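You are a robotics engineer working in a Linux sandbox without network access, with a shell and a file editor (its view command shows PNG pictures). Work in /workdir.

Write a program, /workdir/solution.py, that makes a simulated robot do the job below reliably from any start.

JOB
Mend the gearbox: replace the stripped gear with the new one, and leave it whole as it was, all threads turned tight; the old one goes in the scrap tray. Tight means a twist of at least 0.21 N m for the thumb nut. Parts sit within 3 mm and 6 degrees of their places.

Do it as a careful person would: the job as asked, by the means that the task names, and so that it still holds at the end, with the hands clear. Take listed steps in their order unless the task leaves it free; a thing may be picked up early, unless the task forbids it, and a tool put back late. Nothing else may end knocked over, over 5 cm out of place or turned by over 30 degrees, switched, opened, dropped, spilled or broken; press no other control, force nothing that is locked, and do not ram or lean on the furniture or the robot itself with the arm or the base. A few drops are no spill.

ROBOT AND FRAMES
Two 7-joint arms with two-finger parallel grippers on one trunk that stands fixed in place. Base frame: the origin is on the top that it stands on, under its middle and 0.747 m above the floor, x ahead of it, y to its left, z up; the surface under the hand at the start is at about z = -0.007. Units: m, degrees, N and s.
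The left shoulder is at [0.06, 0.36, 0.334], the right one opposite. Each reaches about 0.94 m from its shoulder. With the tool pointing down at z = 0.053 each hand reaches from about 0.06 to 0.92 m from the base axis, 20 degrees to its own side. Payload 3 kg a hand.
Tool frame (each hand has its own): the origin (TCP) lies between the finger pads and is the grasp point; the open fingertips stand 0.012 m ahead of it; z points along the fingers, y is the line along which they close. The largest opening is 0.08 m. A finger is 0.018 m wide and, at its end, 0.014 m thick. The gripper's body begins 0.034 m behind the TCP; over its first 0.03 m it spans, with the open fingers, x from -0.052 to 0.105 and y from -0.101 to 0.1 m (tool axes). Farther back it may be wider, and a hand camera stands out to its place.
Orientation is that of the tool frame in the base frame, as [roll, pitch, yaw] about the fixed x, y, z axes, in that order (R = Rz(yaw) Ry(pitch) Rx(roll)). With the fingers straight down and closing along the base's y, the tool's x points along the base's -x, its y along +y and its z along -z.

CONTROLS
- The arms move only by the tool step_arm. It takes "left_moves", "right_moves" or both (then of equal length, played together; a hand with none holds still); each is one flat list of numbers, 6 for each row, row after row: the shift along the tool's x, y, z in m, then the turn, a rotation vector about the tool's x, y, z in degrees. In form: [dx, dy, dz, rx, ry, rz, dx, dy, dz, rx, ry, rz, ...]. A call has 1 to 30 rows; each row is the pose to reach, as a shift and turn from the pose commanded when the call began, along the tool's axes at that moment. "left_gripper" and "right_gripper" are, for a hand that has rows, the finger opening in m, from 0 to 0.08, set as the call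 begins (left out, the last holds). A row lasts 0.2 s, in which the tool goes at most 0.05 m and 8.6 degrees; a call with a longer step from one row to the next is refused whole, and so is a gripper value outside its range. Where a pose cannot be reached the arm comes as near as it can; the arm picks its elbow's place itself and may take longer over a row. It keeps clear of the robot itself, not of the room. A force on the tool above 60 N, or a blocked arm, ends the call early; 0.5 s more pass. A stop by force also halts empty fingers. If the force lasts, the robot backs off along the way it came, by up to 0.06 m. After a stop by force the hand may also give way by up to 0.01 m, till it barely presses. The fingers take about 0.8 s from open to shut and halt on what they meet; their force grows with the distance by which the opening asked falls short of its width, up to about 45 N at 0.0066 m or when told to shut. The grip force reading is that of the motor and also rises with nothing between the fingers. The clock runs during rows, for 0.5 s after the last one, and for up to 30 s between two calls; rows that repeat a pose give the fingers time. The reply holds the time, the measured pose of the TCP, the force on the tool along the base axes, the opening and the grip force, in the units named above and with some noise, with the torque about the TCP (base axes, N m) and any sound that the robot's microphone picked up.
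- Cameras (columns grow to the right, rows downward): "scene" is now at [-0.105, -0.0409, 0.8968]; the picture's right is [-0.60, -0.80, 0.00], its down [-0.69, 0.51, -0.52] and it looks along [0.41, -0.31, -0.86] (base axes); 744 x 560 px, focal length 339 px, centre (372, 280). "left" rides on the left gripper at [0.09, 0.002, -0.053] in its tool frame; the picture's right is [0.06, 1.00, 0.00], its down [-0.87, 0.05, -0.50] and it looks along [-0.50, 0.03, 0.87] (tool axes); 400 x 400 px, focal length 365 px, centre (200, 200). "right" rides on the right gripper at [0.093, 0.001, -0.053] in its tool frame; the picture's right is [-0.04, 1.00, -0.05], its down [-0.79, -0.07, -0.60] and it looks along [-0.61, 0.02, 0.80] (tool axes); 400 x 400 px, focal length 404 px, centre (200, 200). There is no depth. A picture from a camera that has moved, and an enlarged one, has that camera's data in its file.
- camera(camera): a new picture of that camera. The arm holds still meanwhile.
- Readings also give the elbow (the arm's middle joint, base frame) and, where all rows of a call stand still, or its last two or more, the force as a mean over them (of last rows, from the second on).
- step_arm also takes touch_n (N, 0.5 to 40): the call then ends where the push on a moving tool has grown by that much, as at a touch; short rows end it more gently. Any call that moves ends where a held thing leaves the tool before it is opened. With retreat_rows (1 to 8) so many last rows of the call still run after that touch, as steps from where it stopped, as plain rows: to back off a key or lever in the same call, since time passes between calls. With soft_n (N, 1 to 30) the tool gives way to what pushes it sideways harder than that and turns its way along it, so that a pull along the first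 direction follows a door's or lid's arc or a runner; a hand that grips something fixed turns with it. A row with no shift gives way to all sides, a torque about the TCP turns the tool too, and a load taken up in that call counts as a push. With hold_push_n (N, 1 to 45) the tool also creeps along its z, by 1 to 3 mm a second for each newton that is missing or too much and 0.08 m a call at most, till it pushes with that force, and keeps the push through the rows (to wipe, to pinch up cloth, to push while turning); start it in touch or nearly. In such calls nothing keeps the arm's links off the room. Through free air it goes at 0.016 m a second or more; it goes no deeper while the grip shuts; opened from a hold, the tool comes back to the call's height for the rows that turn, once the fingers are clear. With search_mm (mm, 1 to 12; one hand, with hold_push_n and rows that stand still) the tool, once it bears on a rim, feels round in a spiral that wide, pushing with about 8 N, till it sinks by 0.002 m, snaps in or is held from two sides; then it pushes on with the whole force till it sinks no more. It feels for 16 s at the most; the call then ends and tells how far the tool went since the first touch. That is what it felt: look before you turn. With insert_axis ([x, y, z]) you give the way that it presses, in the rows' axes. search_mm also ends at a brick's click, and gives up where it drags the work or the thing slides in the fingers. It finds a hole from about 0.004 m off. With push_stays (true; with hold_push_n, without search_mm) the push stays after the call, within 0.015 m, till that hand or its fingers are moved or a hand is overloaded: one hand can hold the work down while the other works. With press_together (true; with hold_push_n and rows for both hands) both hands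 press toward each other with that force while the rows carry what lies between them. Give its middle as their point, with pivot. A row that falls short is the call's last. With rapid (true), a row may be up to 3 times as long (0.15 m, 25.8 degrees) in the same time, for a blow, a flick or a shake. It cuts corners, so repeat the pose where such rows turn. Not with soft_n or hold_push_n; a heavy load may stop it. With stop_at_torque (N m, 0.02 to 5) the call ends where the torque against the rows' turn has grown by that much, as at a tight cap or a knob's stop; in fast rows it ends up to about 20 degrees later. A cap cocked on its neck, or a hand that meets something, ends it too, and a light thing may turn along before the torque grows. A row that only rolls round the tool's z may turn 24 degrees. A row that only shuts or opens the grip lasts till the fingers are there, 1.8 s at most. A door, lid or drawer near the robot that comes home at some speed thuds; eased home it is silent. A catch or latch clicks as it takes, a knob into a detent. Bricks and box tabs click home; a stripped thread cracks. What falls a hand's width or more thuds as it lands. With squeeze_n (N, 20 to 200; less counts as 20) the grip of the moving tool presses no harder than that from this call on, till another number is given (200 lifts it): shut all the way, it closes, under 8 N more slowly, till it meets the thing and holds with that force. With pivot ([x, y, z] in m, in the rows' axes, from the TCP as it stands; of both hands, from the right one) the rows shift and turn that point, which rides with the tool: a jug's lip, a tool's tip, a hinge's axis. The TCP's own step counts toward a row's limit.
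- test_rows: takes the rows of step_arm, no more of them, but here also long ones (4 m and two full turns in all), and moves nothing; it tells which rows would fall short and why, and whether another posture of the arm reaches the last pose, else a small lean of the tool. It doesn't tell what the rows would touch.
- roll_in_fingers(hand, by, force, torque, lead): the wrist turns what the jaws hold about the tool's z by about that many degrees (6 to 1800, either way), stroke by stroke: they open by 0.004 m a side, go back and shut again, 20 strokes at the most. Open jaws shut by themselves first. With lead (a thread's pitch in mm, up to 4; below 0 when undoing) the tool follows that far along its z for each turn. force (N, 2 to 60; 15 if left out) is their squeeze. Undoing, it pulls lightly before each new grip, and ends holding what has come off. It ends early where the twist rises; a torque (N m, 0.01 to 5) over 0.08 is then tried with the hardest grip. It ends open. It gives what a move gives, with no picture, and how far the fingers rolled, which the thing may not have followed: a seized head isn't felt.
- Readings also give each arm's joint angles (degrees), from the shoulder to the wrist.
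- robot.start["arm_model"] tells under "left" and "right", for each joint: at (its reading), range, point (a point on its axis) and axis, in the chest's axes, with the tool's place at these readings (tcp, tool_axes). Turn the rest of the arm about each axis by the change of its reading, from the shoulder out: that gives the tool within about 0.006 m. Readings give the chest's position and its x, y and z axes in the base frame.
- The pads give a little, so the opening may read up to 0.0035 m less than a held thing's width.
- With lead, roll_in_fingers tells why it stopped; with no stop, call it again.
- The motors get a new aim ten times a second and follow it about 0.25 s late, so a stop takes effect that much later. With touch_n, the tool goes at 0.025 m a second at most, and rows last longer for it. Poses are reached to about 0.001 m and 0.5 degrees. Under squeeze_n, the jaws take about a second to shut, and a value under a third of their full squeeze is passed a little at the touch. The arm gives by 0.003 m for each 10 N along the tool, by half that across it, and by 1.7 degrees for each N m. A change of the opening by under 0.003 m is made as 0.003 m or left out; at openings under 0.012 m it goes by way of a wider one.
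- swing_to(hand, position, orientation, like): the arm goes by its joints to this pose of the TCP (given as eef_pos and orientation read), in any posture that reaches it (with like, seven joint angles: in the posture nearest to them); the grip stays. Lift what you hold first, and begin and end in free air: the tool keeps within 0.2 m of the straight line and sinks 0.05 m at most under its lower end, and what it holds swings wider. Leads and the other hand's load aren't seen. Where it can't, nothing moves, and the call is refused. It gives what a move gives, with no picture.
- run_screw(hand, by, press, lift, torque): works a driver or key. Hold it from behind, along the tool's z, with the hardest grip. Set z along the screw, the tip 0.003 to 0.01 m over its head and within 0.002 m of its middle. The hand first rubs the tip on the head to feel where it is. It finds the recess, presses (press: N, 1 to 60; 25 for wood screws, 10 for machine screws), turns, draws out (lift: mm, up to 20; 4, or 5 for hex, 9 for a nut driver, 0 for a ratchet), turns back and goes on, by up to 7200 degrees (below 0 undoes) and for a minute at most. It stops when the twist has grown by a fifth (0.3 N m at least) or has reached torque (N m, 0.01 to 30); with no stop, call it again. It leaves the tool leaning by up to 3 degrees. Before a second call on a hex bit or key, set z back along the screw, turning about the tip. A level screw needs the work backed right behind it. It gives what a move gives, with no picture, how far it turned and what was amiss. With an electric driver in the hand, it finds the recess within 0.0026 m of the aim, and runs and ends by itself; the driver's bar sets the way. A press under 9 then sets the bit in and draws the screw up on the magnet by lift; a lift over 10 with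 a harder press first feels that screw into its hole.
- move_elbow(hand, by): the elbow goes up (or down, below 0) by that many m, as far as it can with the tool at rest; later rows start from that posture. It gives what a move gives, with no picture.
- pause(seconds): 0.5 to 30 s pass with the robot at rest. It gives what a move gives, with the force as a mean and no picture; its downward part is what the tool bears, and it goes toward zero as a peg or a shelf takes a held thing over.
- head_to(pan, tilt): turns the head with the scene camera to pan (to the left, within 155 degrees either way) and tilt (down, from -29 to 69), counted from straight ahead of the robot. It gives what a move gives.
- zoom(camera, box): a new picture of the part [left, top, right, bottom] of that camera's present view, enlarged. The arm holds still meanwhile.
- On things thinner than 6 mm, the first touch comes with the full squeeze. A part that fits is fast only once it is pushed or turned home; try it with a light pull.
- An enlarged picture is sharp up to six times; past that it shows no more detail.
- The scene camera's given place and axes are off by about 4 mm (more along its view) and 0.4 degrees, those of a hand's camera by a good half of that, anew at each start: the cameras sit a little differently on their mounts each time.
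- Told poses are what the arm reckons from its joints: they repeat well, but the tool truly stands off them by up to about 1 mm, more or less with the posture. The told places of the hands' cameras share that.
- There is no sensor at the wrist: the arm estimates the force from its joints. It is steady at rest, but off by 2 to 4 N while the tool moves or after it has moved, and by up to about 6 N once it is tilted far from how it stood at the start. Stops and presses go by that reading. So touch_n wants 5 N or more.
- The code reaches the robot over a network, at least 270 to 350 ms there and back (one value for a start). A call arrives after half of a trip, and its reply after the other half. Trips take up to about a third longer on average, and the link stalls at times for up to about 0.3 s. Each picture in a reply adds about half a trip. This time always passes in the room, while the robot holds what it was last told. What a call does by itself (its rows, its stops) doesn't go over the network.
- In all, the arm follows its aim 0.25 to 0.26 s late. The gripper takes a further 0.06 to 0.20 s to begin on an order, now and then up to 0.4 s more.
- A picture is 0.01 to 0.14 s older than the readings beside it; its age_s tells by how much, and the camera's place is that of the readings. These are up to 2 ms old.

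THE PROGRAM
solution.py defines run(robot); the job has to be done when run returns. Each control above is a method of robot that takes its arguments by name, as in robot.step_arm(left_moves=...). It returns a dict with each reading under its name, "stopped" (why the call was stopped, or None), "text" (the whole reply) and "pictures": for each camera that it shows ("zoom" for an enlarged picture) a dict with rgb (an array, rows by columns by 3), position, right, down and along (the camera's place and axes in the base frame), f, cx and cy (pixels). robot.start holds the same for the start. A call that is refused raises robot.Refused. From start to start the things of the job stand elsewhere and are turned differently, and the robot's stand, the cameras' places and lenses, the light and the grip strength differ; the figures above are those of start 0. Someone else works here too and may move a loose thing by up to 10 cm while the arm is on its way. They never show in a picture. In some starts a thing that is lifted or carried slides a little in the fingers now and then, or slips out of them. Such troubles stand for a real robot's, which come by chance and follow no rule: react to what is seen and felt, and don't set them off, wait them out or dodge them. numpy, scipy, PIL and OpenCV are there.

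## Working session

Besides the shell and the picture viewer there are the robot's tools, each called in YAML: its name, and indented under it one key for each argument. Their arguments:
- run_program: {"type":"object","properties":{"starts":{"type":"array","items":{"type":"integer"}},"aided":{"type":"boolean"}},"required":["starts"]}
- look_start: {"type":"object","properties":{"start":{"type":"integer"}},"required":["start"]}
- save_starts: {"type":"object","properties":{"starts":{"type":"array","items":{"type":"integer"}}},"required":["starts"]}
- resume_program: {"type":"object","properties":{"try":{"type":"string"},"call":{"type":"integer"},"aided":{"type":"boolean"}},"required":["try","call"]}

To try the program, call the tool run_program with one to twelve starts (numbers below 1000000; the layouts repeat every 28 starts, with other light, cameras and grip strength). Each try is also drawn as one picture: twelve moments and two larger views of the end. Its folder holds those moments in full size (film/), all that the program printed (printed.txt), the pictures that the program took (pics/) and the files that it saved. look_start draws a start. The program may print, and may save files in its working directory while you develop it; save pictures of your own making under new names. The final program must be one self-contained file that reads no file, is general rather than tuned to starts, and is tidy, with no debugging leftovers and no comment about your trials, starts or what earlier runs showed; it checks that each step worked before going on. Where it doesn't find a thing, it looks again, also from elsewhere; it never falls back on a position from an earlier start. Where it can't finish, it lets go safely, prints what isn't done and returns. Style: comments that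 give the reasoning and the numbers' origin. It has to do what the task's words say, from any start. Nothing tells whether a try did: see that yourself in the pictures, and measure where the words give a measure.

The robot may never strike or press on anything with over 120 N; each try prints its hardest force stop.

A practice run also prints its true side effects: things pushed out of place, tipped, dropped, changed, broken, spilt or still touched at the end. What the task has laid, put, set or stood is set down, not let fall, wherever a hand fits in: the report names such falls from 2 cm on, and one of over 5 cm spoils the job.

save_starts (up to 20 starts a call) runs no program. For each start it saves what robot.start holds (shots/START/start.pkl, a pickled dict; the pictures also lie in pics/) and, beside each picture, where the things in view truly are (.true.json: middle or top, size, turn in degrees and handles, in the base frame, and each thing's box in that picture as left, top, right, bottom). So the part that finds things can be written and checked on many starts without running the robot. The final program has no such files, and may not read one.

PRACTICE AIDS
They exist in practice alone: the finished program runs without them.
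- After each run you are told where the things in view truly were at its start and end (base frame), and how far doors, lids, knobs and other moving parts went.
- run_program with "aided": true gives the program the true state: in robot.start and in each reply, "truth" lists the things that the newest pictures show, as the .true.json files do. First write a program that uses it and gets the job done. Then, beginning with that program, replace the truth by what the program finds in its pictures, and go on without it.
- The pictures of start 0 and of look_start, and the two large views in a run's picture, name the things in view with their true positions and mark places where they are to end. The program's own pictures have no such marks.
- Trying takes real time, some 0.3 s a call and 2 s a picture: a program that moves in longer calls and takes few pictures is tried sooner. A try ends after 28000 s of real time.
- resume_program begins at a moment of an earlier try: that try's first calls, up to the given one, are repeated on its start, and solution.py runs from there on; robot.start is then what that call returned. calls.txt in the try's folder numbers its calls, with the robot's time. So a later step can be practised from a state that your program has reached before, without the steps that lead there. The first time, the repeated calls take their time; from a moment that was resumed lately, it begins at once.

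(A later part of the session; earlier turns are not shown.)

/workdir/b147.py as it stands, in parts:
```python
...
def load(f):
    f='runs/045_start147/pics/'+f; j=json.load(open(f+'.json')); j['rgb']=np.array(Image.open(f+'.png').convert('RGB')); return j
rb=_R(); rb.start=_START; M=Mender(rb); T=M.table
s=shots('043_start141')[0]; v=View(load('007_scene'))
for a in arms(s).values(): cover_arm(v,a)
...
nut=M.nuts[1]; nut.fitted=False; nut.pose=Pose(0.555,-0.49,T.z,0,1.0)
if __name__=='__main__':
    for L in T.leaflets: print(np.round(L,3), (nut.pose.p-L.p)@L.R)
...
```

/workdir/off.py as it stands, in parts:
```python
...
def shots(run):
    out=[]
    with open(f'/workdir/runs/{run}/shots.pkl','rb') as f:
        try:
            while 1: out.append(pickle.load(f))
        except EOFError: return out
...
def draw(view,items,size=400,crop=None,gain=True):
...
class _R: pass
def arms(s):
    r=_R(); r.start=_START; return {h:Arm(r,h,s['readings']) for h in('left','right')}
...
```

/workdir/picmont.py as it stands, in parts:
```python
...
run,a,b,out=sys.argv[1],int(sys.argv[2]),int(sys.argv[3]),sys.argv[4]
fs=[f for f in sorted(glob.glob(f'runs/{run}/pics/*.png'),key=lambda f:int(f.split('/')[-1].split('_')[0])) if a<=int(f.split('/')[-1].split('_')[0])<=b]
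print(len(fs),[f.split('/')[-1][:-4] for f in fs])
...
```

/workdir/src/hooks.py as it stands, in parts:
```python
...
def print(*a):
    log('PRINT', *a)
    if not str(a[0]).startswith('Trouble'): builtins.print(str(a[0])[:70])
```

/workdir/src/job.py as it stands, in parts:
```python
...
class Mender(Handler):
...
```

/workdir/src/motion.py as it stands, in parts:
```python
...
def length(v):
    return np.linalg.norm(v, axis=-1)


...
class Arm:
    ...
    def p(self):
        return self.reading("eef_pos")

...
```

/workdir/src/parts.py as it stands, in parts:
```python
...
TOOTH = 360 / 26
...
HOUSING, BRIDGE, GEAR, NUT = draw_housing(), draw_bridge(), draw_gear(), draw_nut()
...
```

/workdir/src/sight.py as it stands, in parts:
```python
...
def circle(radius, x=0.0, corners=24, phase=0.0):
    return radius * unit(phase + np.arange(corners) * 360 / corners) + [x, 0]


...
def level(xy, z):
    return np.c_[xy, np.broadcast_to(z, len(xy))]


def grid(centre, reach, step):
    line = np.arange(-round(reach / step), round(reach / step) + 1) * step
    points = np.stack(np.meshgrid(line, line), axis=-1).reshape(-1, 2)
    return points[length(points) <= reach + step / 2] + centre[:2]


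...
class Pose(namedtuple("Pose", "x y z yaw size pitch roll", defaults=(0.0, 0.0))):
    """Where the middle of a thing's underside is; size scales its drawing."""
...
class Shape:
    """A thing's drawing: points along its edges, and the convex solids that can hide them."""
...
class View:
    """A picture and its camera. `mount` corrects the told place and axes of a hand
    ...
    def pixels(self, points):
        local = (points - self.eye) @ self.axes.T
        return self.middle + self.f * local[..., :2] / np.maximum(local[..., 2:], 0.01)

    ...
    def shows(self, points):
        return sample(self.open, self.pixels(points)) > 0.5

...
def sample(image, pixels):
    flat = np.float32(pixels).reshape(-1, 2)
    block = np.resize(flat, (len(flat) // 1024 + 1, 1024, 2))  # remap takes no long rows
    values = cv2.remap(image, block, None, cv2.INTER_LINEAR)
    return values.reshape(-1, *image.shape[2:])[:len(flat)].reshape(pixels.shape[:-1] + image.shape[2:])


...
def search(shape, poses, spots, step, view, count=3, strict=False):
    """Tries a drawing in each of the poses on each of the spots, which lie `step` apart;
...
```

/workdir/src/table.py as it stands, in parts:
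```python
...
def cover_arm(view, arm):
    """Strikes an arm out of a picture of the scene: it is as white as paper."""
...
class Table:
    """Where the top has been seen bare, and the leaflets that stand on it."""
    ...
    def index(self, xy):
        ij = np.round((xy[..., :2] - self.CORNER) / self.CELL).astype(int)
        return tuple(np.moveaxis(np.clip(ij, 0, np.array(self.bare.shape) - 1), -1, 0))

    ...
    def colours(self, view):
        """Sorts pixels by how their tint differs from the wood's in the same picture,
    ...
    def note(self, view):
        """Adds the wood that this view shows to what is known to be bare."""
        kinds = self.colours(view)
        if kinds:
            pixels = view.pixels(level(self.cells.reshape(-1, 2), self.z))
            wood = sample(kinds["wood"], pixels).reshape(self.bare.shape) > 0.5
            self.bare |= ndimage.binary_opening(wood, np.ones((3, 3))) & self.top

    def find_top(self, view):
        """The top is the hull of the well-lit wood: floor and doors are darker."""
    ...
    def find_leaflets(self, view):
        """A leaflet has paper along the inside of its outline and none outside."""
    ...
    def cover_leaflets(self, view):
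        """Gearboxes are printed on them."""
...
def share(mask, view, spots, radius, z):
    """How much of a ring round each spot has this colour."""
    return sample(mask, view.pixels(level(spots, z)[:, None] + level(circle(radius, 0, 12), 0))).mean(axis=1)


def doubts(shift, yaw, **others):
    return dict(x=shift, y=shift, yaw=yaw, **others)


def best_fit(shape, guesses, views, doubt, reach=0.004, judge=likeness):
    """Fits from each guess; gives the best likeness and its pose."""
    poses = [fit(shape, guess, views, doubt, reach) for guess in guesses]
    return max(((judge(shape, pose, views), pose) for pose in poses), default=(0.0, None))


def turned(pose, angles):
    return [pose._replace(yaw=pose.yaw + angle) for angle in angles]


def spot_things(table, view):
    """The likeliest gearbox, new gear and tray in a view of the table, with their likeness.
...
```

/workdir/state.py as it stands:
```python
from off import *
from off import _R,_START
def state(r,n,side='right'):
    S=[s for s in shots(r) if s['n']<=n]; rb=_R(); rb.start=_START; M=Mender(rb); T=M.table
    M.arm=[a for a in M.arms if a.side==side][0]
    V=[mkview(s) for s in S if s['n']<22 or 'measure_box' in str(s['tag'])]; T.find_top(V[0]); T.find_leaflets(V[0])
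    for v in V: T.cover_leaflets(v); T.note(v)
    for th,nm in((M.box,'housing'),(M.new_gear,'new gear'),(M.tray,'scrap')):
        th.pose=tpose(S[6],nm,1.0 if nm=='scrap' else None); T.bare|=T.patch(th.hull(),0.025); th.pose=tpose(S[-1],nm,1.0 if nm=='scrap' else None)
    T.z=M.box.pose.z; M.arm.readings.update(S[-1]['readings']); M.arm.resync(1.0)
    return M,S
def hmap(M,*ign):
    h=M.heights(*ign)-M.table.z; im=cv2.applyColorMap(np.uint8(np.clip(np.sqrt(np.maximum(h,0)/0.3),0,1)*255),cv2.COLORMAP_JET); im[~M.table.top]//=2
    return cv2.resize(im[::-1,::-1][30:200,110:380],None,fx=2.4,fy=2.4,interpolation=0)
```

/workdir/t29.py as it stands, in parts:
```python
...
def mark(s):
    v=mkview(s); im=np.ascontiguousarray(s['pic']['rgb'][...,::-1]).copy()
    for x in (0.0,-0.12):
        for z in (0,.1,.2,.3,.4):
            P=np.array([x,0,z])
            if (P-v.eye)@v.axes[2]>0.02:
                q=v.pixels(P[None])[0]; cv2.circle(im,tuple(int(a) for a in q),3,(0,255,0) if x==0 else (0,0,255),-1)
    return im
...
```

run_program:
  starts: [158,159,160,161,162,163,164,165,166,167,168,169]

```text
start 158: the program ran to its end; ended at 1766 s after 890 calls; force stops 1, the hardest at 60 N; side effects: none; picture: runs/047_start158/film.png
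truly, at the start (base frame, m): gearbox housing middle [0.115, -0.175, 0.042], turned -111.0 degrees; step gear middle [0.12, -0.161, 0.047], turned -111.0 degrees; new gear middle [0.401, -0.213, 0.008], turned -18.0 degrees; gear bridge middle [0.115, -0.175, 0.069], turned -111.0 degrees; thumb nut middle [0.141, -0.108, 0.083], turned 37.0 degrees; thumb nut middle [0.089, -0.243, 0.084], turned 34.0 degrees; stripped gear middle [0.108, -0.194, 0.052], turned -111.0 degrees; scrap tray top [0.374, -0.423, 0.001], turned 156.0 degrees; gearbox leaflet middle [0.582, -0.156, 0.128], turned -98.0 degrees; scrap tray middle [0.374, -0.423, 0.011], turned 156.0 degrees
truly, at the end (base frame, m): gearbox housing middle [0.117, -0.175, 0.042], turned -110.0 degrees; step gear middle [0.122, -0.16, 0.047], turned -111.0 degrees; new gear middle [0.109, -0.193, 0.052], turned 83.0 degrees; gear bridge middle [0.117, -0.174, 0.069], turned -111.0 degrees; thumb nut middle [0.142, -0.107, 0.082], turned 132.0 degrees; thumb nut middle [0.091, -0.242, 0.082], turned 109.0 degrees; stripped gear middle [0.386, -0.42, 0.011], turned 129.0 degrees; scrap tray top [0.374, -0.423, 0.001], turned 156.0 degrees
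truly, parts that move: motor pinion turns from 0 (shut) to 360 (open) degrees: 0 at the start, 0 to 0 on the way, 0 at the end
Trouble in finding the things: the right arm was stopped in row 10 (right hand): the arm was blocked (hand on something outside); the commanded pose is now the measured one
The gearbox is mended; its nuts took 0.56 and 0.56 N m.

start 159: the program ran to its end; ended at 1285 s after 662 calls; force stops 0; side effects: none; picture: runs/047_start159/film.png
truly, at the start (base frame, m): gearbox housing middle [0.444, -0.257, 0.042], turned -62.0 degrees; step gear middle [0.437, -0.244, 0.047], turned -62.0 degrees; new gear middle [0.317, -0.359, 0.007], turned 137.0 degrees; gear bridge middle [0.444, -0.257, 0.07], turned -62.0 degrees; thumb nut middle [0.409, -0.192, 0.084], turned -76.0 degrees; thumb nut middle [0.479, -0.323, 0.083], turned -62.0 degrees; stripped gear middle [0.454, -0.275, 0.052], turned -62.0 degrees; scrap tray top [0.32, -0.629, 0.001], turned -89.0 degrees; gearbox leaflet middle [0.668, -0.385, 0.134], turned -87.0 degrees; scrap tray middle [0.32, -0.629, 0.012], turned -89.0 degrees
truly, at the end (base frame, m): gearbox housing middle [0.445, -0.257, 0.042], turned -63.0 degrees; step gear middle [0.438, -0.244, 0.047], turned -64.0 degrees; new gear middle [0.454, -0.276, 0.052], turned -119.0 degrees; gear bridge middle [0.445, -0.257, 0.07], turned -63.0 degrees; thumb nut middle [0.411, -0.191, 0.083], turned 92.0 degrees; thumb nut middle [0.478, -0.323, 0.083], turned 157.0 degrees; stripped gear middle [0.32, -0.63, 0.011], turned 174.0 degrees; scrap tray top [0.32, -0.629, 0.001], turned -89.0 degrees
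truly, parts that move: motor pinion turns from 0 (shut) to 360 (open) degrees: -0 at the start, -0 to -0 on the way, 0 at the end
The gearbox is mended; its nuts took 0.49 and 0.44 N m.

start 160: the program ran to its end; ended at 1233 s after 614 calls; force stops 0; side effects: none; picture: runs/047_start160/film.png
truly, at the start (base frame, m): gearbox housing middle [0.368, -0.321, 0.043], turned -114.0 degrees; step gear middle [0.374, -0.307, 0.047], turned -114.0 degrees; new gear middle [0.354, -0.546, 0.008], turned 30.0 degrees; gear bridge middle [0.368, -0.321, 0.069], turned -114.0 degrees; thumb nut middle [0.397, -0.254, 0.084], turned -13.0 degrees; thumb nut middle [0.339, -0.387, 0.082], turned -114.0 degrees; stripped gear middle [0.36, -0.339, 0.052], turned -114.0 degrees; gearbox leaflet middle [0.572, -0.427, 0.139], turned -97.0 degrees
truly, at the end (base frame, m): gearbox housing middle [0.367, -0.321, 0.043], turned -114.0 degrees; step gear middle [0.373, -0.308, 0.047], turned -118.0 degrees; new gear middle [0.359, -0.339, 0.052], turned 98.0 degrees; gear bridge middle [0.367, -0.321, 0.069], turned -114.0 degrees; thumb nut middle [0.397, -0.255, 0.082], turned 21.0 degrees; thumb nut middle [0.337, -0.387, 0.082], turned 82.0 degrees; stripped gear middle [0.275, -0.707, 0.012], turned 159.0 degrees; scrap tray top [0.274, -0.705, 0.002], turned -128.0 degrees
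truly, parts that move: motor pinion turns from 0 (shut) to 360 (open) degrees: -0 at the start, -0 to 2.7 on the way, 2.7 at the end
The gearbox is mended; its nuts took 0.36 and 0.47 N m.

start 161: the program ran to its end; ended at 1445 s after 663 calls; force stops 0; side effects: none; picture: runs/047_start161/film.png
truly, at the start (base frame, m): gearbox housing middle [0.358, -0.312, 0.04], turned -99.0 degrees; step gear middle [0.36, -0.297, 0.045], turned -99.0 degrees; gear bridge middle [0.358, -0.312, 0.066], turned -99.0 degrees; thumb nut middle [0.369, -0.241, 0.08], turned -99.0 degrees; thumb nut middle [0.347, -0.382, 0.08], turned -99.0 degrees; stripped gear middle [0.355, -0.331, 0.049], turned -99.0 degrees; scrap tray top [0.282, -0.678, -0.001], turned -75.0 degrees; gearbox leaflet middle [0.548, -0.526, 0.13], turned -94.0 degrees; motor pinion middle [0.365, -0.267, 0.034], turned to -0.0 degrees (shut 0.0, open 360.0); scrap tray middle [0.282, -0.678, 0.009], turned -75.0 degrees
truly, at the end (base frame, m): gearbox housing middle [0.359, -0.311, 0.04], turned -99.0 degrees; step gear middle [0.361, -0.296, 0.045], turned -100.0 degrees; new gear middle [0.356, -0.33, 0.049], turned 52.0 degrees; gear bridge middle [0.359, -0.311, 0.066], turned -99.0 degrees; thumb nut middle [0.37, -0.24, 0.08], turned -10.0 degrees; thumb nut middle [0.347, -0.381, 0.08], turned 160.0 degrees; stripped gear middle [0.282, -0.675, 0.009], turned 146.0 degrees; scrap tray top [0.282, -0.678, -0.001], turned -75.0 degrees
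truly, parts that move: motor pinion turns from 0 (shut) to 360 (open) degrees: -0 at the start, -0 to -0 on the way, -0 at the end
Trouble in putting the first nut on: the thumb nut slipped out of the fingers
The gearbox is mended; its nuts took 0.56 and 0.61 N m.

start 162: the program ran to its end; ended at 1500 s after 782 calls; force stops 0; side effects: none; picture: runs/047_start162/film.png
truly, at the start (base frame, m): gearbox housing middle [0.276, -0.234, 0.042], turned -66.0 degrees; step gear middle [0.27, -0.221, 0.047], turned -66.0 degrees; new gear middle [0.344, -0.437, 0.007], turned -100.0 degrees; gear bridge middle [0.276, -0.234, 0.069], turned -66.0 degrees; thumb nut middle [0.247, -0.169, 0.083], turned -33.0 degrees; thumb nut middle [0.306, -0.3, 0.083], turned -147.0 degrees; stripped gear middle [0.285, -0.252, 0.052], turned -66.0 degrees; gearbox leaflet middle [0.6, -0.341, 0.141], turned -84.0 degrees
truly, at the end (base frame, m): gearbox housing middle [0.277, -0.237, 0.042], turned -66.0 degrees; step gear middle [0.271, -0.223, 0.047], turned -65.0 degrees; new gear middle [0.285, -0.255, 0.052], turned -14.0 degrees; gear bridge middle [0.278, -0.236, 0.069], turned -66.0 degrees; thumb nut middle [0.248, -0.171, 0.082], turned 107.0 degrees; thumb nut middle [0.306, -0.302, 0.082], turned -106.0 degrees
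truly, parts that move: motor pinion turns from 0 (shut) to 360 (open) degrees: 0 at the start, 0 to 0 on the way, 0 at the end
The gearbox is mended; its nuts took 0.52 and 0.43 N m.

start 163: the program ran to its end; ended at 1457 s after 746 calls; force stops 0; side effects: none; picture: runs/047_start163/film.png
truly, at the start (base frame, m): gearbox housing middle [0.331, -0.28, 0.048], turned -79.0 degrees; step gear middle [0.328, -0.264, 0.053], turned -79.0 degrees; new gear middle [0.333, -0.428, 0.01], turned -144.0 degrees; gear bridge middle [0.331, -0.28, 0.077], turned -79.0 degrees; thumb nut middle [0.317, -0.203, 0.092], turned 11.0 degrees; thumb nut middle [0.345, -0.357, 0.094], turned 151.0 degrees; stripped gear middle [0.335, -0.302, 0.058], turned -79.0 degrees; scrap tray top [0.45, -0.622, 0.004], turned -123.0 degrees; scrap tray middle [0.45, -0.622, 0.013], turned -123.0 degrees; gearbox leaflet middle [0.615, -0.371, 0.13], turned -85.0 degrees
truly, at the end (base frame, m): gearbox housing middle [0.332, -0.278, 0.048], turned -80.0 degrees; step gear middle [0.329, -0.263, 0.053], turned -83.0 degrees; new gear middle [0.335, -0.3, 0.058], turned -52.0 degrees; gear bridge middle [0.332, -0.278, 0.077], turned -80.0 degrees; thumb nut middle [0.318, -0.201, 0.091], turned 62.0 degrees; thumb nut middle [0.345, -0.356, 0.091], turned 98.0 degrees; stripped gear middle [0.455, -0.624, 0.014], turned -171.0 degrees; scrap tray top [0.45, -0.622, 0.004], turned -123.0 degrees
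truly, parts that move: motor pinion turns from 0 (shut) to 360 (open) degrees: 0 at the start, 0 to 0.5 on the way, 0.5 at the end
The gearbox is mended; its nuts took 0.83 and 0.68 N m.

start 164: the program ran to its end; ended at 1192 s after 554 calls; force stops 0; side effects: none; picture: runs/047_start164/film.png
truly, at the start (base frame, m): gearbox housing middle [0.314, 0.251, 0.037], turned -56.0 degrees; step gear middle [0.306, 0.263, 0.042], turned -56.0 degrees; new gear middle [0.311, -0.114, 0.001], turned -122.0 degrees; gear bridge middle [0.314, 0.251, 0.065], turned -56.0 degrees; thumb nut middle [0.273, 0.314, 0.079], turned -56.0 degrees; thumb nut middle [0.356, 0.188, 0.08], turned -120.0 degrees; stripped gear middle [0.326, 0.233, 0.047], turned -56.0 degrees; scrap tray top [0.496, -0.021, -0.006], turned -67.0 degrees; scrap tray middle [0.496, -0.021, 0.004], turned -67.0 degrees; gearbox leaflet middle [0.516, 0.266, 0.117], turned -82.0 degrees; motor pinion middle [0.288, 0.29, 0.031], turned to 0.0 degrees (shut 0.0, open 360.0); control board middle [0.266, 0.661, 0.0], turned -109.0 degrees
truly, at the end (base frame, m): gearbox housing middle [0.314, 0.251, 0.037], turned -57.0 degrees; step gear middle [0.306, 0.264, 0.042], turned -57.0 degrees; new gear middle [0.326, 0.234, 0.047], turned -29.0 degrees; gear bridge middle [0.315, 0.252, 0.065], turned -57.0 degrees; thumb nut middle [0.273, 0.314, 0.079], turned -146.0 degrees; thumb nut middle [0.356, 0.188, 0.079], turned 66.0 degrees; stripped gear middle [0.495, -0.021, 0.005], turned -118.0 degrees; scrap tray top [0.496, -0.021, -0.006], turned -67.0 degrees
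truly, parts that move: motor pinion turns from 0 (shut) to 360 (open) degrees: 0 at the start, 0 to 0 on the way, 0 at the end
The gearbox is mended; its nuts took 0.58 and 0.66 N m.

start 165: the program ran to its end; ended at 1497 s after 744 calls; force stops 0; side effects: none; picture: runs/047_start165/film.png
truly, at the start (base frame, m): gearbox housing middle [0.219, -0.322, 0.044], turned -80.0 degrees; step gear middle [0.216, -0.308, 0.049], turned -80.0 degrees; new gear middle [0.296, -0.515, 0.009], turned -20.0 degrees; gear bridge middle [0.219, -0.322, 0.072], turned -80.0 degrees; thumb nut middle [0.207, -0.249, 0.085], turned -80.0 degrees; gearbox leaflet middle [0.517, -0.513, 0.14], turned -94.0 degrees; scrap tray middle [0.237, -0.685, 0.012], turned -111.0 degrees
truly, at the end (base frame, m): gearbox housing middle [0.22, -0.32, 0.044], turned -80.0 degrees; step gear middle [0.217, -0.306, 0.049], turned -80.0 degrees; new gear middle [0.224, -0.341, 0.054], turned 73.0 degrees; gear bridge middle [0.22, -0.321, 0.071], turned -80.0 degrees; thumb nut middle [0.206, -0.248, 0.085], turned -179.0 degrees; thumb nut middle [0.233, -0.393, 0.085], turned 52.0 degrees
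truly, parts that move: motor pinion turns from 0 (shut) to 360 (open) degrees: 0 at the start, 0 to 0 on the way, -0 at the end
The gearbox is mended; its nuts took 0.66 and 0.69 N m.

start 166: the program ran to its end; ended at 1652 s after 792 calls; force stops 0; side effects: none; picture: runs/047_start166/film.png
truly, at the start (base frame, m): gearbox housing middle [0.401, -0.275, 0.036], turned -97.0 degrees; step gear middle [0.402, -0.26, 0.041], turned -97.0 degrees; new gear middle [0.218, -0.327, 0.0], turned -16.0 degrees; gear bridge middle [0.401, -0.275, 0.063], turned -97.0 degrees; thumb nut middle [0.41, -0.202, 0.076], turned -97.0 degrees; thumb nut middle [0.391, -0.348, 0.077], turned 37.0 degrees; stripped gear middle [0.398, -0.296, 0.045], turned -97.0 degrees; gearbox leaflet middle [0.604, -0.361, 0.123], turned -82.0 degrees; scrap tray middle [0.24, -0.544, 0.003], turned 8.0 degrees
truly, at the end (base frame, m): gearbox housing middle [0.399, -0.274, 0.036], turned -98.0 degrees; step gear middle [0.402, -0.259, 0.041], turned -104.0 degrees; new gear middle [0.397, -0.294, 0.045], turned 83.0 degrees; gear bridge middle [0.4, -0.273, 0.063], turned -98.0 degrees; thumb nut middle [0.41, -0.201, 0.076], turned 146.0 degrees; thumb nut middle [0.389, -0.347, 0.076], turned 153.0 degrees; stripped gear middle [0.239, -0.545, 0.004], turned -114.0 degrees; scrap tray top [0.24, -0.544, -0.006], turned 8.0 degrees
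truly, parts that move: motor pinion turns from 0 (shut) to 360 (open) degrees: 0 at the start, 0 to 11.8 on the way, 11.8 at the end
Trouble in taking the second nut off: the thumb nut slipped out of the fingers
Trouble in putting the second nut on: the thumb nut slipped out of the fingers
The gearbox is mended; its nuts took 0.63 and 0.34 N m.

start 167: the program ran to its end; ended at 1438 s after 738 calls; force stops 0; side effects: none; picture: runs/047_start167/film.png
truly, at the start (base frame, m): gearbox housing middle [0.353, -0.314, 0.042], turned -93.0 degrees; step gear middle [0.354, -0.299, 0.047], turned -93.0 degrees; new gear middle [0.294, -0.463, 0.008], turned 141.0 degrees; gear bridge middle [0.353, -0.314, 0.068], turned -93.0 degrees; thumb nut middle [0.356, -0.243, 0.083], turned -168.0 degrees; thumb nut middle [0.349, -0.385, 0.081], turned -93.0 degrees; stripped gear middle [0.352, -0.334, 0.051], turned -93.0 degrees; scrap tray top [0.441, -0.635, 0.002], turned -83.0 degrees; gearbox leaflet middle [0.599, -0.211, 0.142], turned -80.0 degrees; scrap tray middle [0.441, -0.635, 0.013], turned -83.0 degrees
truly, at the end (base frame, m): gearbox housing middle [0.354, -0.315, 0.042], turned -94.0 degrees; step gear middle [0.355, -0.301, 0.047], turned -93.0 degrees; new gear middle [0.353, -0.335, 0.051], turned -122.0 degrees; gear bridge middle [0.354, -0.315, 0.068], turned -94.0 degrees; thumb nut middle [0.359, -0.244, 0.081], turned 161.0 degrees; thumb nut middle [0.349, -0.386, 0.081], turned 141.0 degrees; stripped gear middle [0.443, -0.637, 0.012], turned -175.0 degrees; scrap tray top [0.441, -0.635, 0.002], turned -83.0 degrees
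truly, parts that move: motor pinion turns from 0 (shut) to 360 (open) degrees: -0 at the start, -0 to -0 on the way, 0 at the end
The gearbox is mended; its nuts took 0.44 and 0.58 N m.

start 168: the program ran to its end; ended at 1441 s after 732 calls; force stops 0; side effects: none; picture: runs/047_start168/film.png
truly, at the start (base frame, m): gearbox housing middle [0.312, -0.27, 0.042], turned -84.0 degrees; step gear middle [0.31, -0.254, 0.047], turned -84.0 degrees; new gear middle [0.269, -0.564, 0.004], turned 178.0 degrees; gear bridge middle [0.312, -0.27, 0.071], turned -84.0 degrees; thumb nut middle [0.304, -0.191, 0.086], turned -84.0 degrees; thumb nut middle [0.32, -0.35, 0.086], turned -84.0 degrees; stripped gear middle [0.314, -0.293, 0.052], turned -84.0 degrees; scrap tray top [0.42, -0.518, -0.003], turned -79.0 degrees; scrap tray middle [0.42, -0.518, 0.007], turned -79.0 degrees; gearbox leaflet middle [0.612, -0.315, 0.131], turned -82.0 degrees
truly, at the end (base frame, m): gearbox housing middle [0.313, -0.269, 0.042], turned -86.0 degrees; step gear middle [0.312, -0.253, 0.047], turned -85.0 degrees; new gear middle [0.315, -0.291, 0.052], turned -86.0 degrees; gear bridge middle [0.312, -0.269, 0.071], turned -86.0 degrees; thumb nut middle [0.307, -0.189, 0.086], turned 106.0 degrees; thumb nut middle [0.319, -0.349, 0.086], turned 170.0 degrees; stripped gear middle [0.421, -0.518, 0.008], turned -164.0 degrees; scrap tray top [0.42, -0.518, -0.003], turned -79.0 degrees
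truly, parts that move: motor pinion turns from 0 (shut) to 360 (open) degrees: -0 at the start, -0 to -0 on the way, 0 at the end
The gearbox is mended; its nuts took 0.24 and 0.31 N m.

start 169: the program ran to its end; ended at 1871 s after 921 calls; force stops 3, the hardest at 72 N; side effects: none; picture: runs/047_start169/film.png
truly, at the start (base frame, m): gearbox housing middle [0.232, -0.221, 0.044], turned -164.0 degrees; step gear middle [0.246, -0.217, 0.049], turned -164.0 degrees; new gear middle [0.377, -0.169, 0.009], turned -55.0 degrees; gear bridge middle [0.232, -0.221, 0.071], turned -164.0 degrees; thumb nut middle [0.303, -0.201, 0.084], turned -164.0 degrees; thumb nut middle [0.161, -0.241, 0.086], turned 107.0 degrees; stripped gear middle [0.212, -0.226, 0.054], turned -164.0 degrees; scrap tray top [0.522, -0.417, 0.002], turned -63.0 degrees; gearbox leaflet middle [0.585, -0.063, 0.139], turned -81.0 degrees; scrap tray middle [0.522, -0.417, 0.012], turned -63.0 degrees
truly, at the end (base frame, m): gearbox housing middle [0.233, -0.221, 0.044], turned -165.0 degrees; step gear middle [0.247, -0.218, 0.049], turned -159.0 degrees; new gear middle [0.213, -0.227, 0.054], turned 108.0 degrees; gear bridge middle [0.232, -0.221, 0.071], turned -164.0 degrees; thumb nut middle [0.303, -0.202, 0.084], turned 106.0 degrees; thumb nut middle [0.162, -0.24, 0.084], turned 34.0 degrees; stripped gear middle [0.523, -0.416, 0.012], turned 28.0 degrees; scrap tray top [0.522, -0.417, 0.002], turned -63.0 degrees
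truly, parts that move: motor pinion turns from 0 (shut) to 360 (open) degrees: -0 at the start, -5.6 to -0 on the way, -5.6 at the end
Trouble in putting the first nut on: the hand was stopped in row 2 (right hand): the force on the tool passed its limit at 66 N (the readings are from after the stop); the commanded pose is now the measured one
Trouble in putting the first nut on: the hand was stopped in row 1 (right hand): the force on the tool passed its limit at 72 N (the readings are from after the stop); the commanded pose is now the measured one
The gearbox is mended; its nuts took 0.73 and 0.69 N m.
```

```bash
cd /workdir && head -32 runs/047_start158/calls.txt | tr '\n' ';'; ls runs/047_start158/film; python3 - <<'E'
import glob,json,numpy as np
from PIL import Image, ImageDraw
fs=[f for f in sorted(glob.glob('runs/047_start158/pics/*.png')) if int(f.split('/')[-1].split('_')[0])<45]
for f in fs:
    k=json.load(open(f[:-4]+'.json')); print(f.split('/')[-1],np.round(k['position'],3),np.round(k['along'],2))
sel=[f for f in fs if 'zoom' not in f and 'left' not in f][:7]+sorted(glob.glob('runs/047_start158/film/*'))[1:2]
M=Image.new('RGB',(1400,600))
for i,f in enumerate(sel):
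    im=Image.open(f).convert('RGB').resize((350,300)); ImageDraw.Draw(im).text((3,3),f.split('/')[-1],fill=(0,255,0)); M.paste(im,(i%4*350,i//4*300))
M.save('/tmp/m.png')
E
```

```text
1 1.6 s step_arm;2 4.6 s swing_to;3 6.2 s step_arm;4 8.3 s swing_to;5 9.9 s head_to;6 10.2 s camera;7 13.2 s zoom;8 15.3 s zoom;9 18.8 s zoom;10 26.9 s step_arm;11 28.5 s swing_to;12 30.3 s swing_to;13 30.6 s camera;14 34.5 s step_arm;15 36.2 s swing_to;16 36.7 s camera;17 40.8 s step_arm;18 42.5 s swing_to;19 42.9 s camera;20 45.1 s step_arm;21 47.0 s swing_to;22 52.0 s step_arm;23 53.7 s swing_to;24 55.4 s swing_to;25 55.8 s camera;26 60.3 s step_arm;27 62.0 s swing_to;28 62.4 s camera;29 66.9 s step_arm;30 68.1 s swing_to;31 69.8 s swing_to;32 70.1 s camera;00_0s.png
01_52s.png
02_108s.png
03_161s.png
04_251s.png
05_412s.png
06_643s.png
07_839s.png
08_1035s.png
09_1211s.png
10_1493s.png
11_1766s.png
000_left.png [ 0.47  -0.081  0.309] [ 0.63  0.03 -0.78]
000_right.png [ 0.482 -0.359  0.311] [ 0.63  0.02 -0.78]
000_scene.png [-0.104 -0.025  0.89 ] [ 0.38 -0.17 -0.91]
007_scene.png [-0.095  0.     0.893] [ 0.47  0.   -0.88]
008_zoom.png [-0.095  0.     0.893] [ 0.47  0.   -0.88]
009_zoom.png [-0.095  0.     0.893] [ 0.47  0.   -0.88]
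011_zoom.png [-0.095  0.     0.893] [ 0.47  0.   -0.88]
016_right.png [ 0.206 -0.624  0.476] [ 0.09 -0.13 -0.99]
020_right.png [ 0.35  -0.443  0.477] [ 0.16 -0.02 -0.99]
024_right.png [ 0.324 -0.214  0.476] [ 0.13  0.09 -0.99]
032_left.png [0.222 0.615 0.476] [ 0.06  0.15 -0.99]
036_left.png [0.355 0.424 0.476] [ 0.15  0.07 -0.99]
041_left.png [0.314 0.196 0.477] [ 0.15 -0.05 -0.99]
```

View /tmp/m.png

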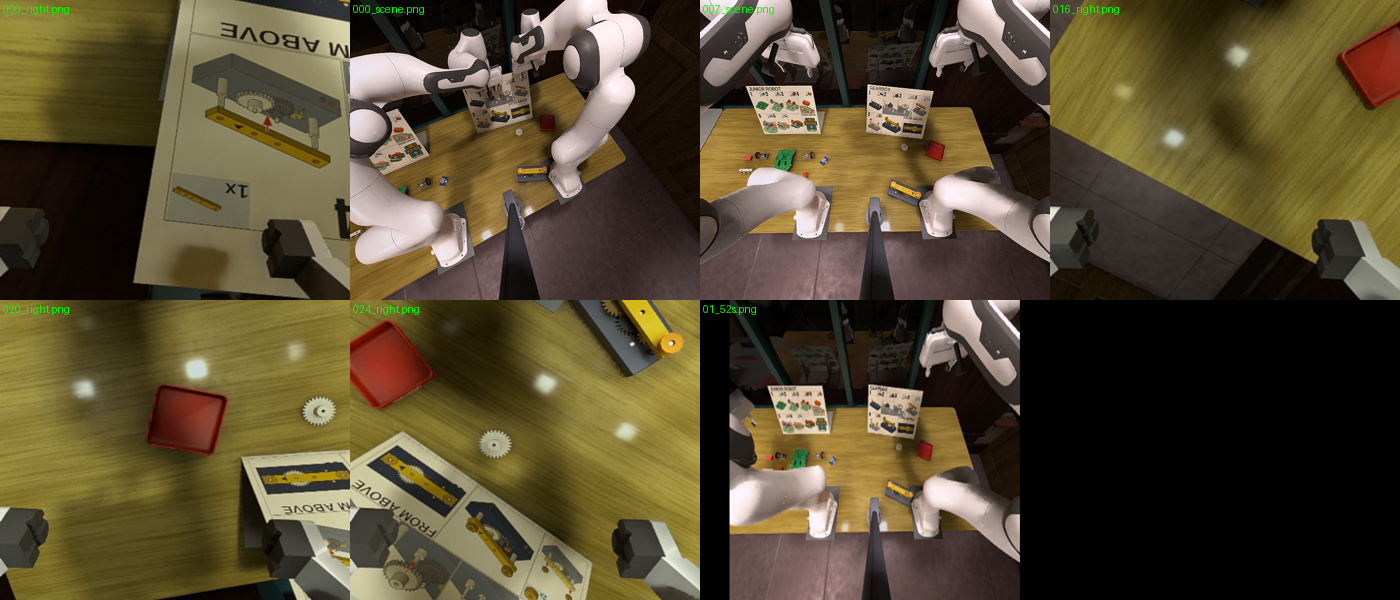

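```bash
cd /workdir && grep -n head_to runs/047_start158/calls.txt; sed -n 33,95p runs/047_start158/calls.txt | awk '{printf "%s:%s:%s ",$1,$2,substr($4,1,4)}'; echo; python3 - <<'E'
import glob,json,numpy as np
from PIL import Image, ImageDraw
fs=[f for f in sorted(glob.glob('runs/047_start158/pics/*.png')) if 42<int(f.split('/')[-1].split('_')[0])<135]
for f in fs:
    k=json.load(open(f[:-4]+'.json')); print(f.split('/')[-1],np.round(k['position'],3),np.round(k['along'],2))
sel=[f for f in fs if 'zoom' not in f and 'left' not in f][:7]+sorted(glob.glob('runs/047_start158/film/*'))[2:3]
M=Image.new('RGB',(1400,600))
for i,f in enumerate(sel):
    im=Image.open(f).convert('RGB').resize((350,300)); ImageDraw.Draw(im).text((3,3),f.split('/')[-1],fill=(0,255,0)); M.paste(im,(i%4*350,i//4*300))
M.save('/tmp/m.png')
E
```

```text
5:5 9.9 s head_to
77:77 169.5 s head_to
33:71.5:step 34:73.2:swin 35:77.5:step 36:78.8:swin 37:80.5:swin 38:80.8:came 39:85.3:step 40:85.7:came 41:91.2:step 42:92.5:swin 43:94.1:swin 44:95.8:swin 45:96.2:came 46:99.5:step 47:102.1:swin 48:107.9:step 49:109.0:swin 50:110.7:swin 51:112.3:swin 52:112.6:came 53:117.6:step 54:118.0:came 55:124.0:step 56:125.7:swin 57:127.4:swin 58:127.7:came 59:131.6:step 60:132.8:swin 61:134.4:swin 62:134.8:came 63:138.2:step 64:140.6:swin 65:147.5:step 66:148.8:swin 67:150.6:swin 68:150.9:came 69:156.2:step 70:156.5:came 71:160.9:step 72:162.4:step 73:163.5:step 74:164.5:swin 75:165.6:step 76:168.1:swin 77:169.5:head 78:169.8:came 79:172.7:zoom 80:174.9:zoom 81:178.2:zoom 82:186.2:step 83:187.8:swin 84:189.4:swin 85:189.8:came 86:193.7:step 87:195.5:swin 88:195.8:came 89:199.9:step 90:201.6:swin 91:202.0:came 92:204.1:step 93:206.5:swin 94:211.6:step 95:213.2:swin 
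049_right.png [ 0.218 -0.5    0.476] [ 0.13 -0.09 -0.99]
052_right.png [ 0.269 -0.329  0.476] [ 0.15  0.05 -0.99]
058_right.png [ 0.138 -0.164  0.476] [ 0.04  0.16 -0.99]
067_left.png [0.092 0.57  0.476] [-0.01  0.16 -0.99]
070_left.png [0.232 0.485 0.476] [ 0.1   0.12 -0.99]
075_left.png [0.266 0.31  0.476] [ 0.16 -0.   -0.99]
080_left.png [0.111 0.142 0.476] [ 0.14 -0.08 -0.99]
088_right.png [ 0.432 -0.741  0.476] [ 0.12 -0.1  -0.99]
090_right.png [ 0.603 -0.429  0.476] [ 0.03 -0.16 -0.99]
100_scene.png [-0.095  0.     0.893] [ 0.47  0.   -0.88]
101_zoom.png [-0.095  0.     0.893] [ 0.47  0.   -0.88]
102_zoom.png [-0.095  0.     0.893] [ 0.47  0.   -0.88]
103_zoom.png [-0.095  0.     0.893] [ 0.47  0.   -0.88]
108_right.png [ 0.205 -0.624  0.476] [ 0.1  -0.13 -0.99]
111_right.png [ 0.349 -0.444  0.476] [ 0.16 -0.02 -0.99]
115_right.png [ 0.324 -0.215  0.476] [ 0.13  0.09 -0.99]
122_left.png [0.222 0.614 0.476] [ 0.06  0.15 -0.99]
124_left.png [0.355 0.425 0.476] [ 0.15  0.06 -0.99]
129_left.png [0.314 0.197 0.476] [ 0.15 -0.05 -0.99]
```

View /tmp/m.png

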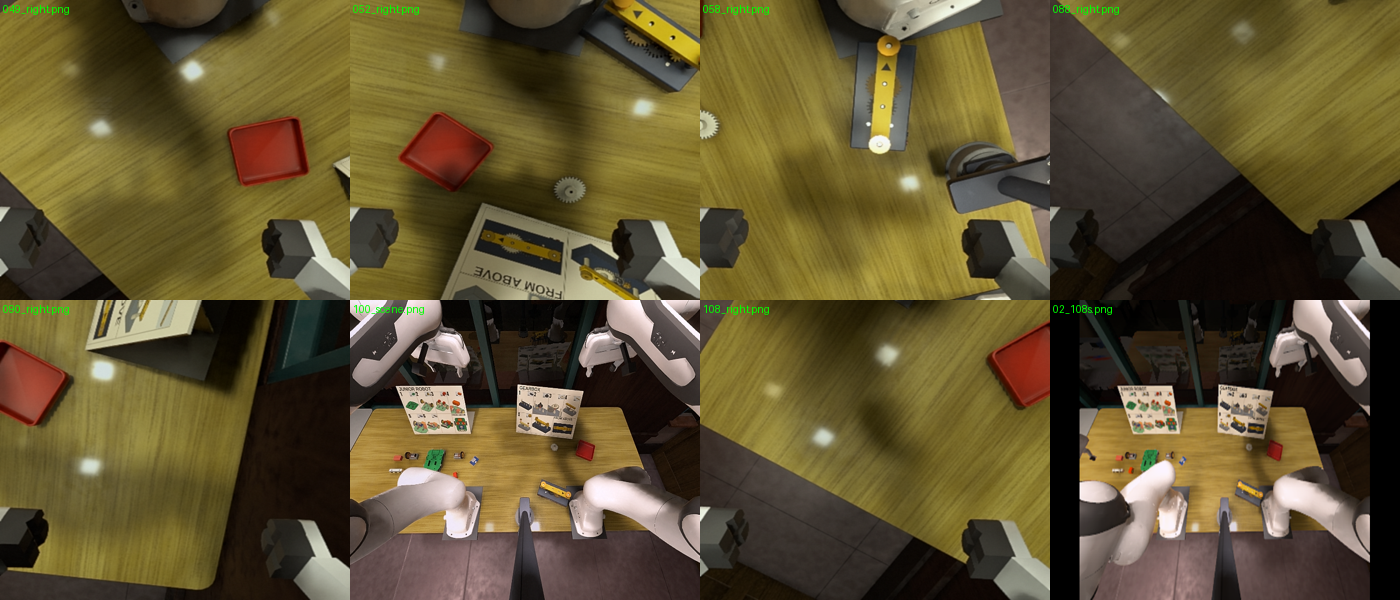

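```bash
cd /workdir && sed -n 171,193p src/table.py; cat > b158.py <<'E'
from state import *
from off import _R,_START
import json
from PIL import Image
def load(f):
    j=json.load(open(f[:-4]+'.json')); j['rgb']=np.array(Image.open(f).convert('RGB')); return j
rb=_R(); rb.start=_START; M=Mender(rb); A=arms(shots('043_start141')[0])
def views(run,lo,hi):
    for f in sorted(glob.glob(f'runs/{run}/pics/*.png')):
        n=int(f.split('/')[-1].split('_')[0])
        if not lo<=n<=hi: continue
        v=View(load(f))
        if 'scene' in f or 'zoom' in f:
            for a in A.values(): cover_arm(v,a)
        if 'scene' in f: M.table=Table(); M.table.find_top(v); M.table.find_leaflets(v)
        M.table.cover_leaflets(v); M.table.note(v)
        if 'scene' not in f: yield n,v
if __name__=='__main__':
    for n,v in views('047_start158',7,130):
        r={k:(round(float(s),2),np.round(p[:2],2).tolist()) for k,(s,p) in spot_things(M.table,v).items() if p and s>0.2}
        if r: print(n,r)
    T=M.table; print('far edge',[round(T.cells[:,T.index(np.array([0,y]))[1],0][T.top[:,T.index(np.array([0,y]))[1]]].max(),3) for y in(-.6,-.4,-.2,0,.2)])
E
python3 b158.py | sed 's/np.float64//g'
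```

```text
def spot_things(table, view):
    """The likeliest gearbox, new gear and tray in a view of the table, with their likeness.
    Colour only picks the spots worth trying; the edges decide."""
    kinds = table.colours(view)
    if not kinds:
        return {}
    z = table.z
    spots = grid(np.array([0.3, 0]), 1.0, 0.004)
    spots = spots[view.shows(level(spots, z)) & table.top[table.index(spots)]]
    slate = share(kinds["slate"], view, spots, 0.037, z + HOUSING_TOP)
    yellow = share(kinds["yellow"], view, spots, 0.008, z + NUT_SEAT)
    pale = share(kinds["pale"], view, spots, 0.018, z + 0.009) - share(kinds["pale"], view, spots, 0.04, z)
    red = share(kinds["red"], view, spots, 0.042, z + 0.015)
    found = {}
    finer = (spots[pale > 0.4][:, None] + grid(np.zeros(2), 0.00133, 0.00133)).reshape(-1, 2)  # for the teeth
    for name, shape, likely, step, yaws, twins in (
            ("gearbox", WHOLE, spots[(slate > 0.3) & (yellow > 0.8)], 0.004, range(0, 180, 4), (0, 180)),
            ("new gear", GEAR, finer, 0.0015, np.arange(4) * TOOTH / 4, (0,)),
            ("tray", TRAY, spots[red > 0.7], 0.004, range(0, 90, 6), (0,))):
        poses = [Pose(0, 0, z, yaw, size) for yaw in yaws for size in (0.94, 1.0, 1.06)]
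        guesses = [twin for _, pose in search(shape, poses, likely, step, view) for twin in turned(pose, twins)]
        found[name] = best_fit(shape, guesses, [view], doubts(0.005, 5, size=0.04), step)
    return found
8 {'gearbox': (0.7, [0.11, -0.17]), 'tray': (0.78, [0.37, -0.41])}
9 {'gearbox': (0.69, [0.11, -0.17]), 'tray': (0.68, [0.37, -0.42])}
11 {'gearbox': (0.22, [0.31, 0.65]), 'new gear': (0.24, [0.32, 0.77])}
16 {'tray': (0.85, [0.36, -0.43])}
20 {'tray': (0.86, [0.37, -0.43])}
24 {'gearbox': (0.38, [0.13, -0.14]), 'tray': (0.69, [0.37, -0.41])}
36 {'gearbox': (0.21, [0.37, 0.64]), 'new gear': (0.22, [0.34, 0.44])}
49 {'tray': (0.87, [0.37, -0.43])}
52 {'gearbox': (0.66, [0.12, -0.18]), 'tray': (0.67, [0.37, -0.42])}
58 {'gearbox': (0.63, [0.12, -0.18])}
70 {'new gear': (0.22, [0.34, 0.44])}
90 {'tray': (0.81, [0.37, -0.42])}
101 {'gearbox': (0.7, [0.11, -0.17]), 'tray': (0.77, [0.37, -0.41])}
102 {'gearbox': (0.7, [0.11, -0.17]), 'tray': (0.75, [0.37, -0.42])}
103 {'new gear': (0.24, [0.32, 0.77])}
108 {'tray': (0.81, [0.36, -0.43])}
111 {'tray': (0.82, [0.37, -0.43])}
115 {'gearbox': (0.39, [0.13, -0.15]), 'tray': (0.68, [0.37, -0.41])}
122 {'gearbox': (0.21, [0.37, 0.65])}
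124 {'new gear': (0.24, [0.34, 0.44])}
far edge [(0.725), (0.725), (0.725), (0.72), (0.72)]
```

```bash
cd /workdir && cat > b158b.py <<'E'
from b158 import *
g=np.array([[0.401,-0.213]])
for n,v in views('047_start158',7,200):
    T=M.table
    if not v.shows(level(g,T.z))[0]: 
        px=v.pixels(level(g,T.z))[0]
        if (px>0).all() and (px<v.open.shape[::-1]).all(): print(n,'covered',px)
        continue
    k=T.colours(v)
    if not k: print(n,'nokinds'); continue
    sp=grid(g[0],0.016,0.002); pale=share(k['pale'],v,sp,0.018,T.z+0.009); out=share(k['pale'],v,sp,0.04,T.z); i=np.argmax(pale-out)
    print(n,pale[i].round(2),out[i].round(2),sample(v.rgb,v.pixels(level(sp[i]+circle(0.018,0,12),T.z+.009))).mean(0).round(),sample(v.rgb,v.pixels(level(sp[i]+circle(0.04,0,12),T.z))).mean(0).round(),np.round(spot_things(T,v)['new gear'][0],2))
    if n in (8,101): print([np.round(L[:5],3) for L in T.leaflets])
print([np.round(L[:5],3) for L in T.leaflets])
E
python3 b158b.py | sed 's/np.float64//g'
```

```text
8 1.0 0.0 [100.  88.  73.] [72. 54. 20.] 0.16
[array([ 0.484, -0.139, -0.005, -7.248,  0.983]), array([ 0.497,  0.607, -0.005,  0.596,  0.984])]
9 1.0 0.0 [92. 80. 67.] [66. 50. 18.] 0.16
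20 1.0 0.0 [167. 166. 134.] [127. 112.  48.] 0.13
24 1.0 0.0 [154. 151. 119.] [104.  89.  36.] 0.16
52 1.0 0.0 [94. 91. 69.] [76. 65. 22.] 0.09
58 0.66 0.0 [119. 117.  90.] [87. 75. 27.] 0.1
101 1.0 0.0 [84. 73. 61.] [60. 45. 16.] 0.16
[array([ 0.484, -0.139, -0.005, -7.248,  0.983]), array([ 0.497,  0.607, -0.005,  0.598,  0.984])]
102 1.0 0.0 [84. 73. 61.] [60. 45. 16.] 0.15
111 1.0 0.0 [178. 177. 143.] [131. 115.  48.] 0.12
115 1.0 0.0 [156. 154. 121.] [110.  95.  39.] 0.15
138 1.0 0.0 [95. 92. 69.] [79. 67. 23.] 0.09
144 0.66 0.0 [113. 111.  86.] [83. 72. 25.] 0.12
177 1.0 0.0 [159. 157. 124.] [108.  95.  42.] 0.49
194 1.0 0.25 [47. 45. 38.] [70. 62. 34.] 0.19
[array([ 0.484, -0.139, -0.005, -7.248,  0.983]), array([ 0.497,  0.607, -0.005,  0.598,  0.984])]
```

```bash
cd /workdir && cat > b158c.py <<'E'
from b158 import *
g=np.array([0.401,-0.213]); ims=[]
for n,v in views('047_start158',7,180):
    if n not in (8,20,24,52,177): continue
    T=M.table; s,p=spot_things(T,v)['new gear']
    k=T.colours(v); spots = grid(np.array([0.3, 0]), 1.0, 0.004); spots = spots[v.shows(level(spots, T.z)) & T.top[T.index(spots)]]
    pale = share(k["pale"], v, spots, 0.018, T.z + 0.009) - share(k["pale"], v, spots, 0.04, T.z)
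    poses=[Pose(0,0,T.z,y,z) for y in np.arange(4)*TOOTH/4 for z in (0.88,0.91,0.94,0.97,1.0,1.06)]
    f=search(GEAR,poses,grid(g,0.02,0.001),0.001,v,1); s2,p2=best_fit(GEAR,[q for _,q in f],[v],doubts(0.005,5,size=0.04),0.0015)
    print(n,round(s,2),np.round(p[:5],3),'| spots',(pale>0.4).sum(),'|',round(f[0][0],2),f[0][1].size,round(s2,2),np.round(p2[:5],3))
    ims.append(np.vstack([draw(v,[(GEAR,p)],240,1.5),draw(v,[(GEAR,p2)],240,1.5)]))
cv2.imwrite('/tmp/m.png',np.hstack(ims))
E
python3 b158c.py | sed 's/np.float64//g'
```

```text
8 0.16 [ 0.087 -0.291 -0.005 -0.371  0.939] | spots 324 | 0.16 0.88 0.21 [ 0.388 -0.222 -0.005  0.068  0.881]
20 0.13 [ 0.615 -0.372 -0.005 10.533  0.939] | spots 399 | 0.11 0.88 0.14 [ 0.381 -0.216 -0.005  3.322  0.879]
24 0.16 [ 0.467  0.228 -0.005 10.591  1.058] | spots 440 | 0.12 0.88 0.12 [ 0.394 -0.232 -0.005  6.982  0.879]
52 0.09 [ 0.462 -0.033 -0.005 10.313  1.061] | spots 636 | 0.14 0.88 0.12 [ 0.384 -0.204 -0.005  0.015  0.88 ]
177 0.49 [ 0.4   -0.215 -0.005  9.63   0.945] | spots 133 | 0.25 0.97 0.48 [ 0.401 -0.215 -0.005  9.629  0.969]
```

View /tmp/m.png

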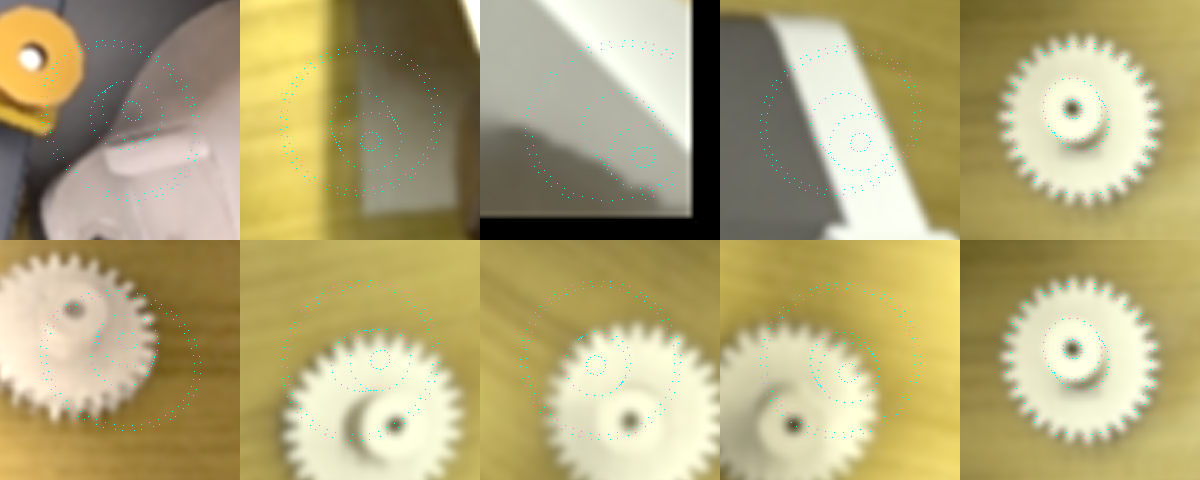

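```bash
cd /workdir && cat > gearsurvey.py <<'E'
from b158 import *
import re
DISC=Shape(0.003).mark(circle(0.0255),0.006)
def new(T,v):
    k=T.colours(v)
    if not k: return (0,None),(0,None)
    spots = grid(np.array([0.3, 0]), 1.0, 0.004); spots = spots[v.shows(level(spots, T.z)) & T.top[T.index(spots)]]
    pale = share(k["pale"], v, spots, 0.018, T.z + 0.009) - share(k["pale"], v, spots, 0.04, T.z)
    finer = (spots[pale > 0.4][:, None] + grid(np.zeros(2), 0.00133, 0.00133)).reshape(-1, 2)
    poses = [Pose(0, 0, T.z, yaw, size) for yaw in np.arange(4)*TOOTH/4 for size in (0.94, 1.0, 1.06)]
    old=best_fit(GEAR,[p for _,p in search(GEAR,poses,finer,0.0015,v)],[v],doubts(0.005,5,size=0.04),0.0015)
    f=search(DISC,poses[:3],finer,0.003,v)
    g=[q for _,p in f for s in (0.94,1,1.06) for q in turned(p._replace(size=s),np.arange(4)*TOOTH/4)]
    return old,best_fit(GEAR,g,[v],doubts(0.005,5,size=0.04),0.0015)
for run in sys.argv[1:]:
    R=[(n,)+new(M.table,v) for n,v in views(run.split('/')[-1],7,25)]
    best=max([x for r in R for x in r[1:] if x[1]])[1]
    f=lambda x:' -- ' if not x[1] else ('%.2f'%x[0])[1:]+('*' if length(x[1].xy-best.xy)<0.02 else ' ')
    print(run[-3:],np.round(best.xy,2),' '.join(f(r[1]) for r in R).ljust(30),'|',' '.join(f(r[2]) for r in R),flush=True)
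E
OMP_NUM_THREADS=1 timeout 570 python3 gearsurvey.py runs/047_start1{58,59,60,61,62,63,64,65}
```

```text
158 [ 0.4  -0.22] .16  .16  .24  .08  .13  .16   | .15* .14* .14  .12  .16* .34*
159 [ 0.31 -0.35] .59* .59* .17  .47* .47* .09   | .10  .12  .13  .08  .12* .07 
160 [ 0.35 -0.54] .62* .19  .19  .74* .70* .18   | .06  .14  .15  .12* .12  .09 
161 [ 0.2  -0.58] .16  .16  .19  .47* .59* .19   | .09  .13  .15  .19* .16  .08 
162 [ 0.34 -0.44] .68* .19  .21  .52* .15  .53*  | .08  .16  .13  .12* .08  .17 
163 [ 0.33 -0.43] .48* .48* .16  .44* .49* .17   | .48* .15  .14  .44* .49* .34*
164 [ 0.3  -0.11] .14  .66* .17  .15  .13        | .04  .03  .04  .07  .12 
165 [ 0.3  -0.52] .59* .16  .20  .52* .47* .13   | .08  .12  .11  .10  .17* .13 
```

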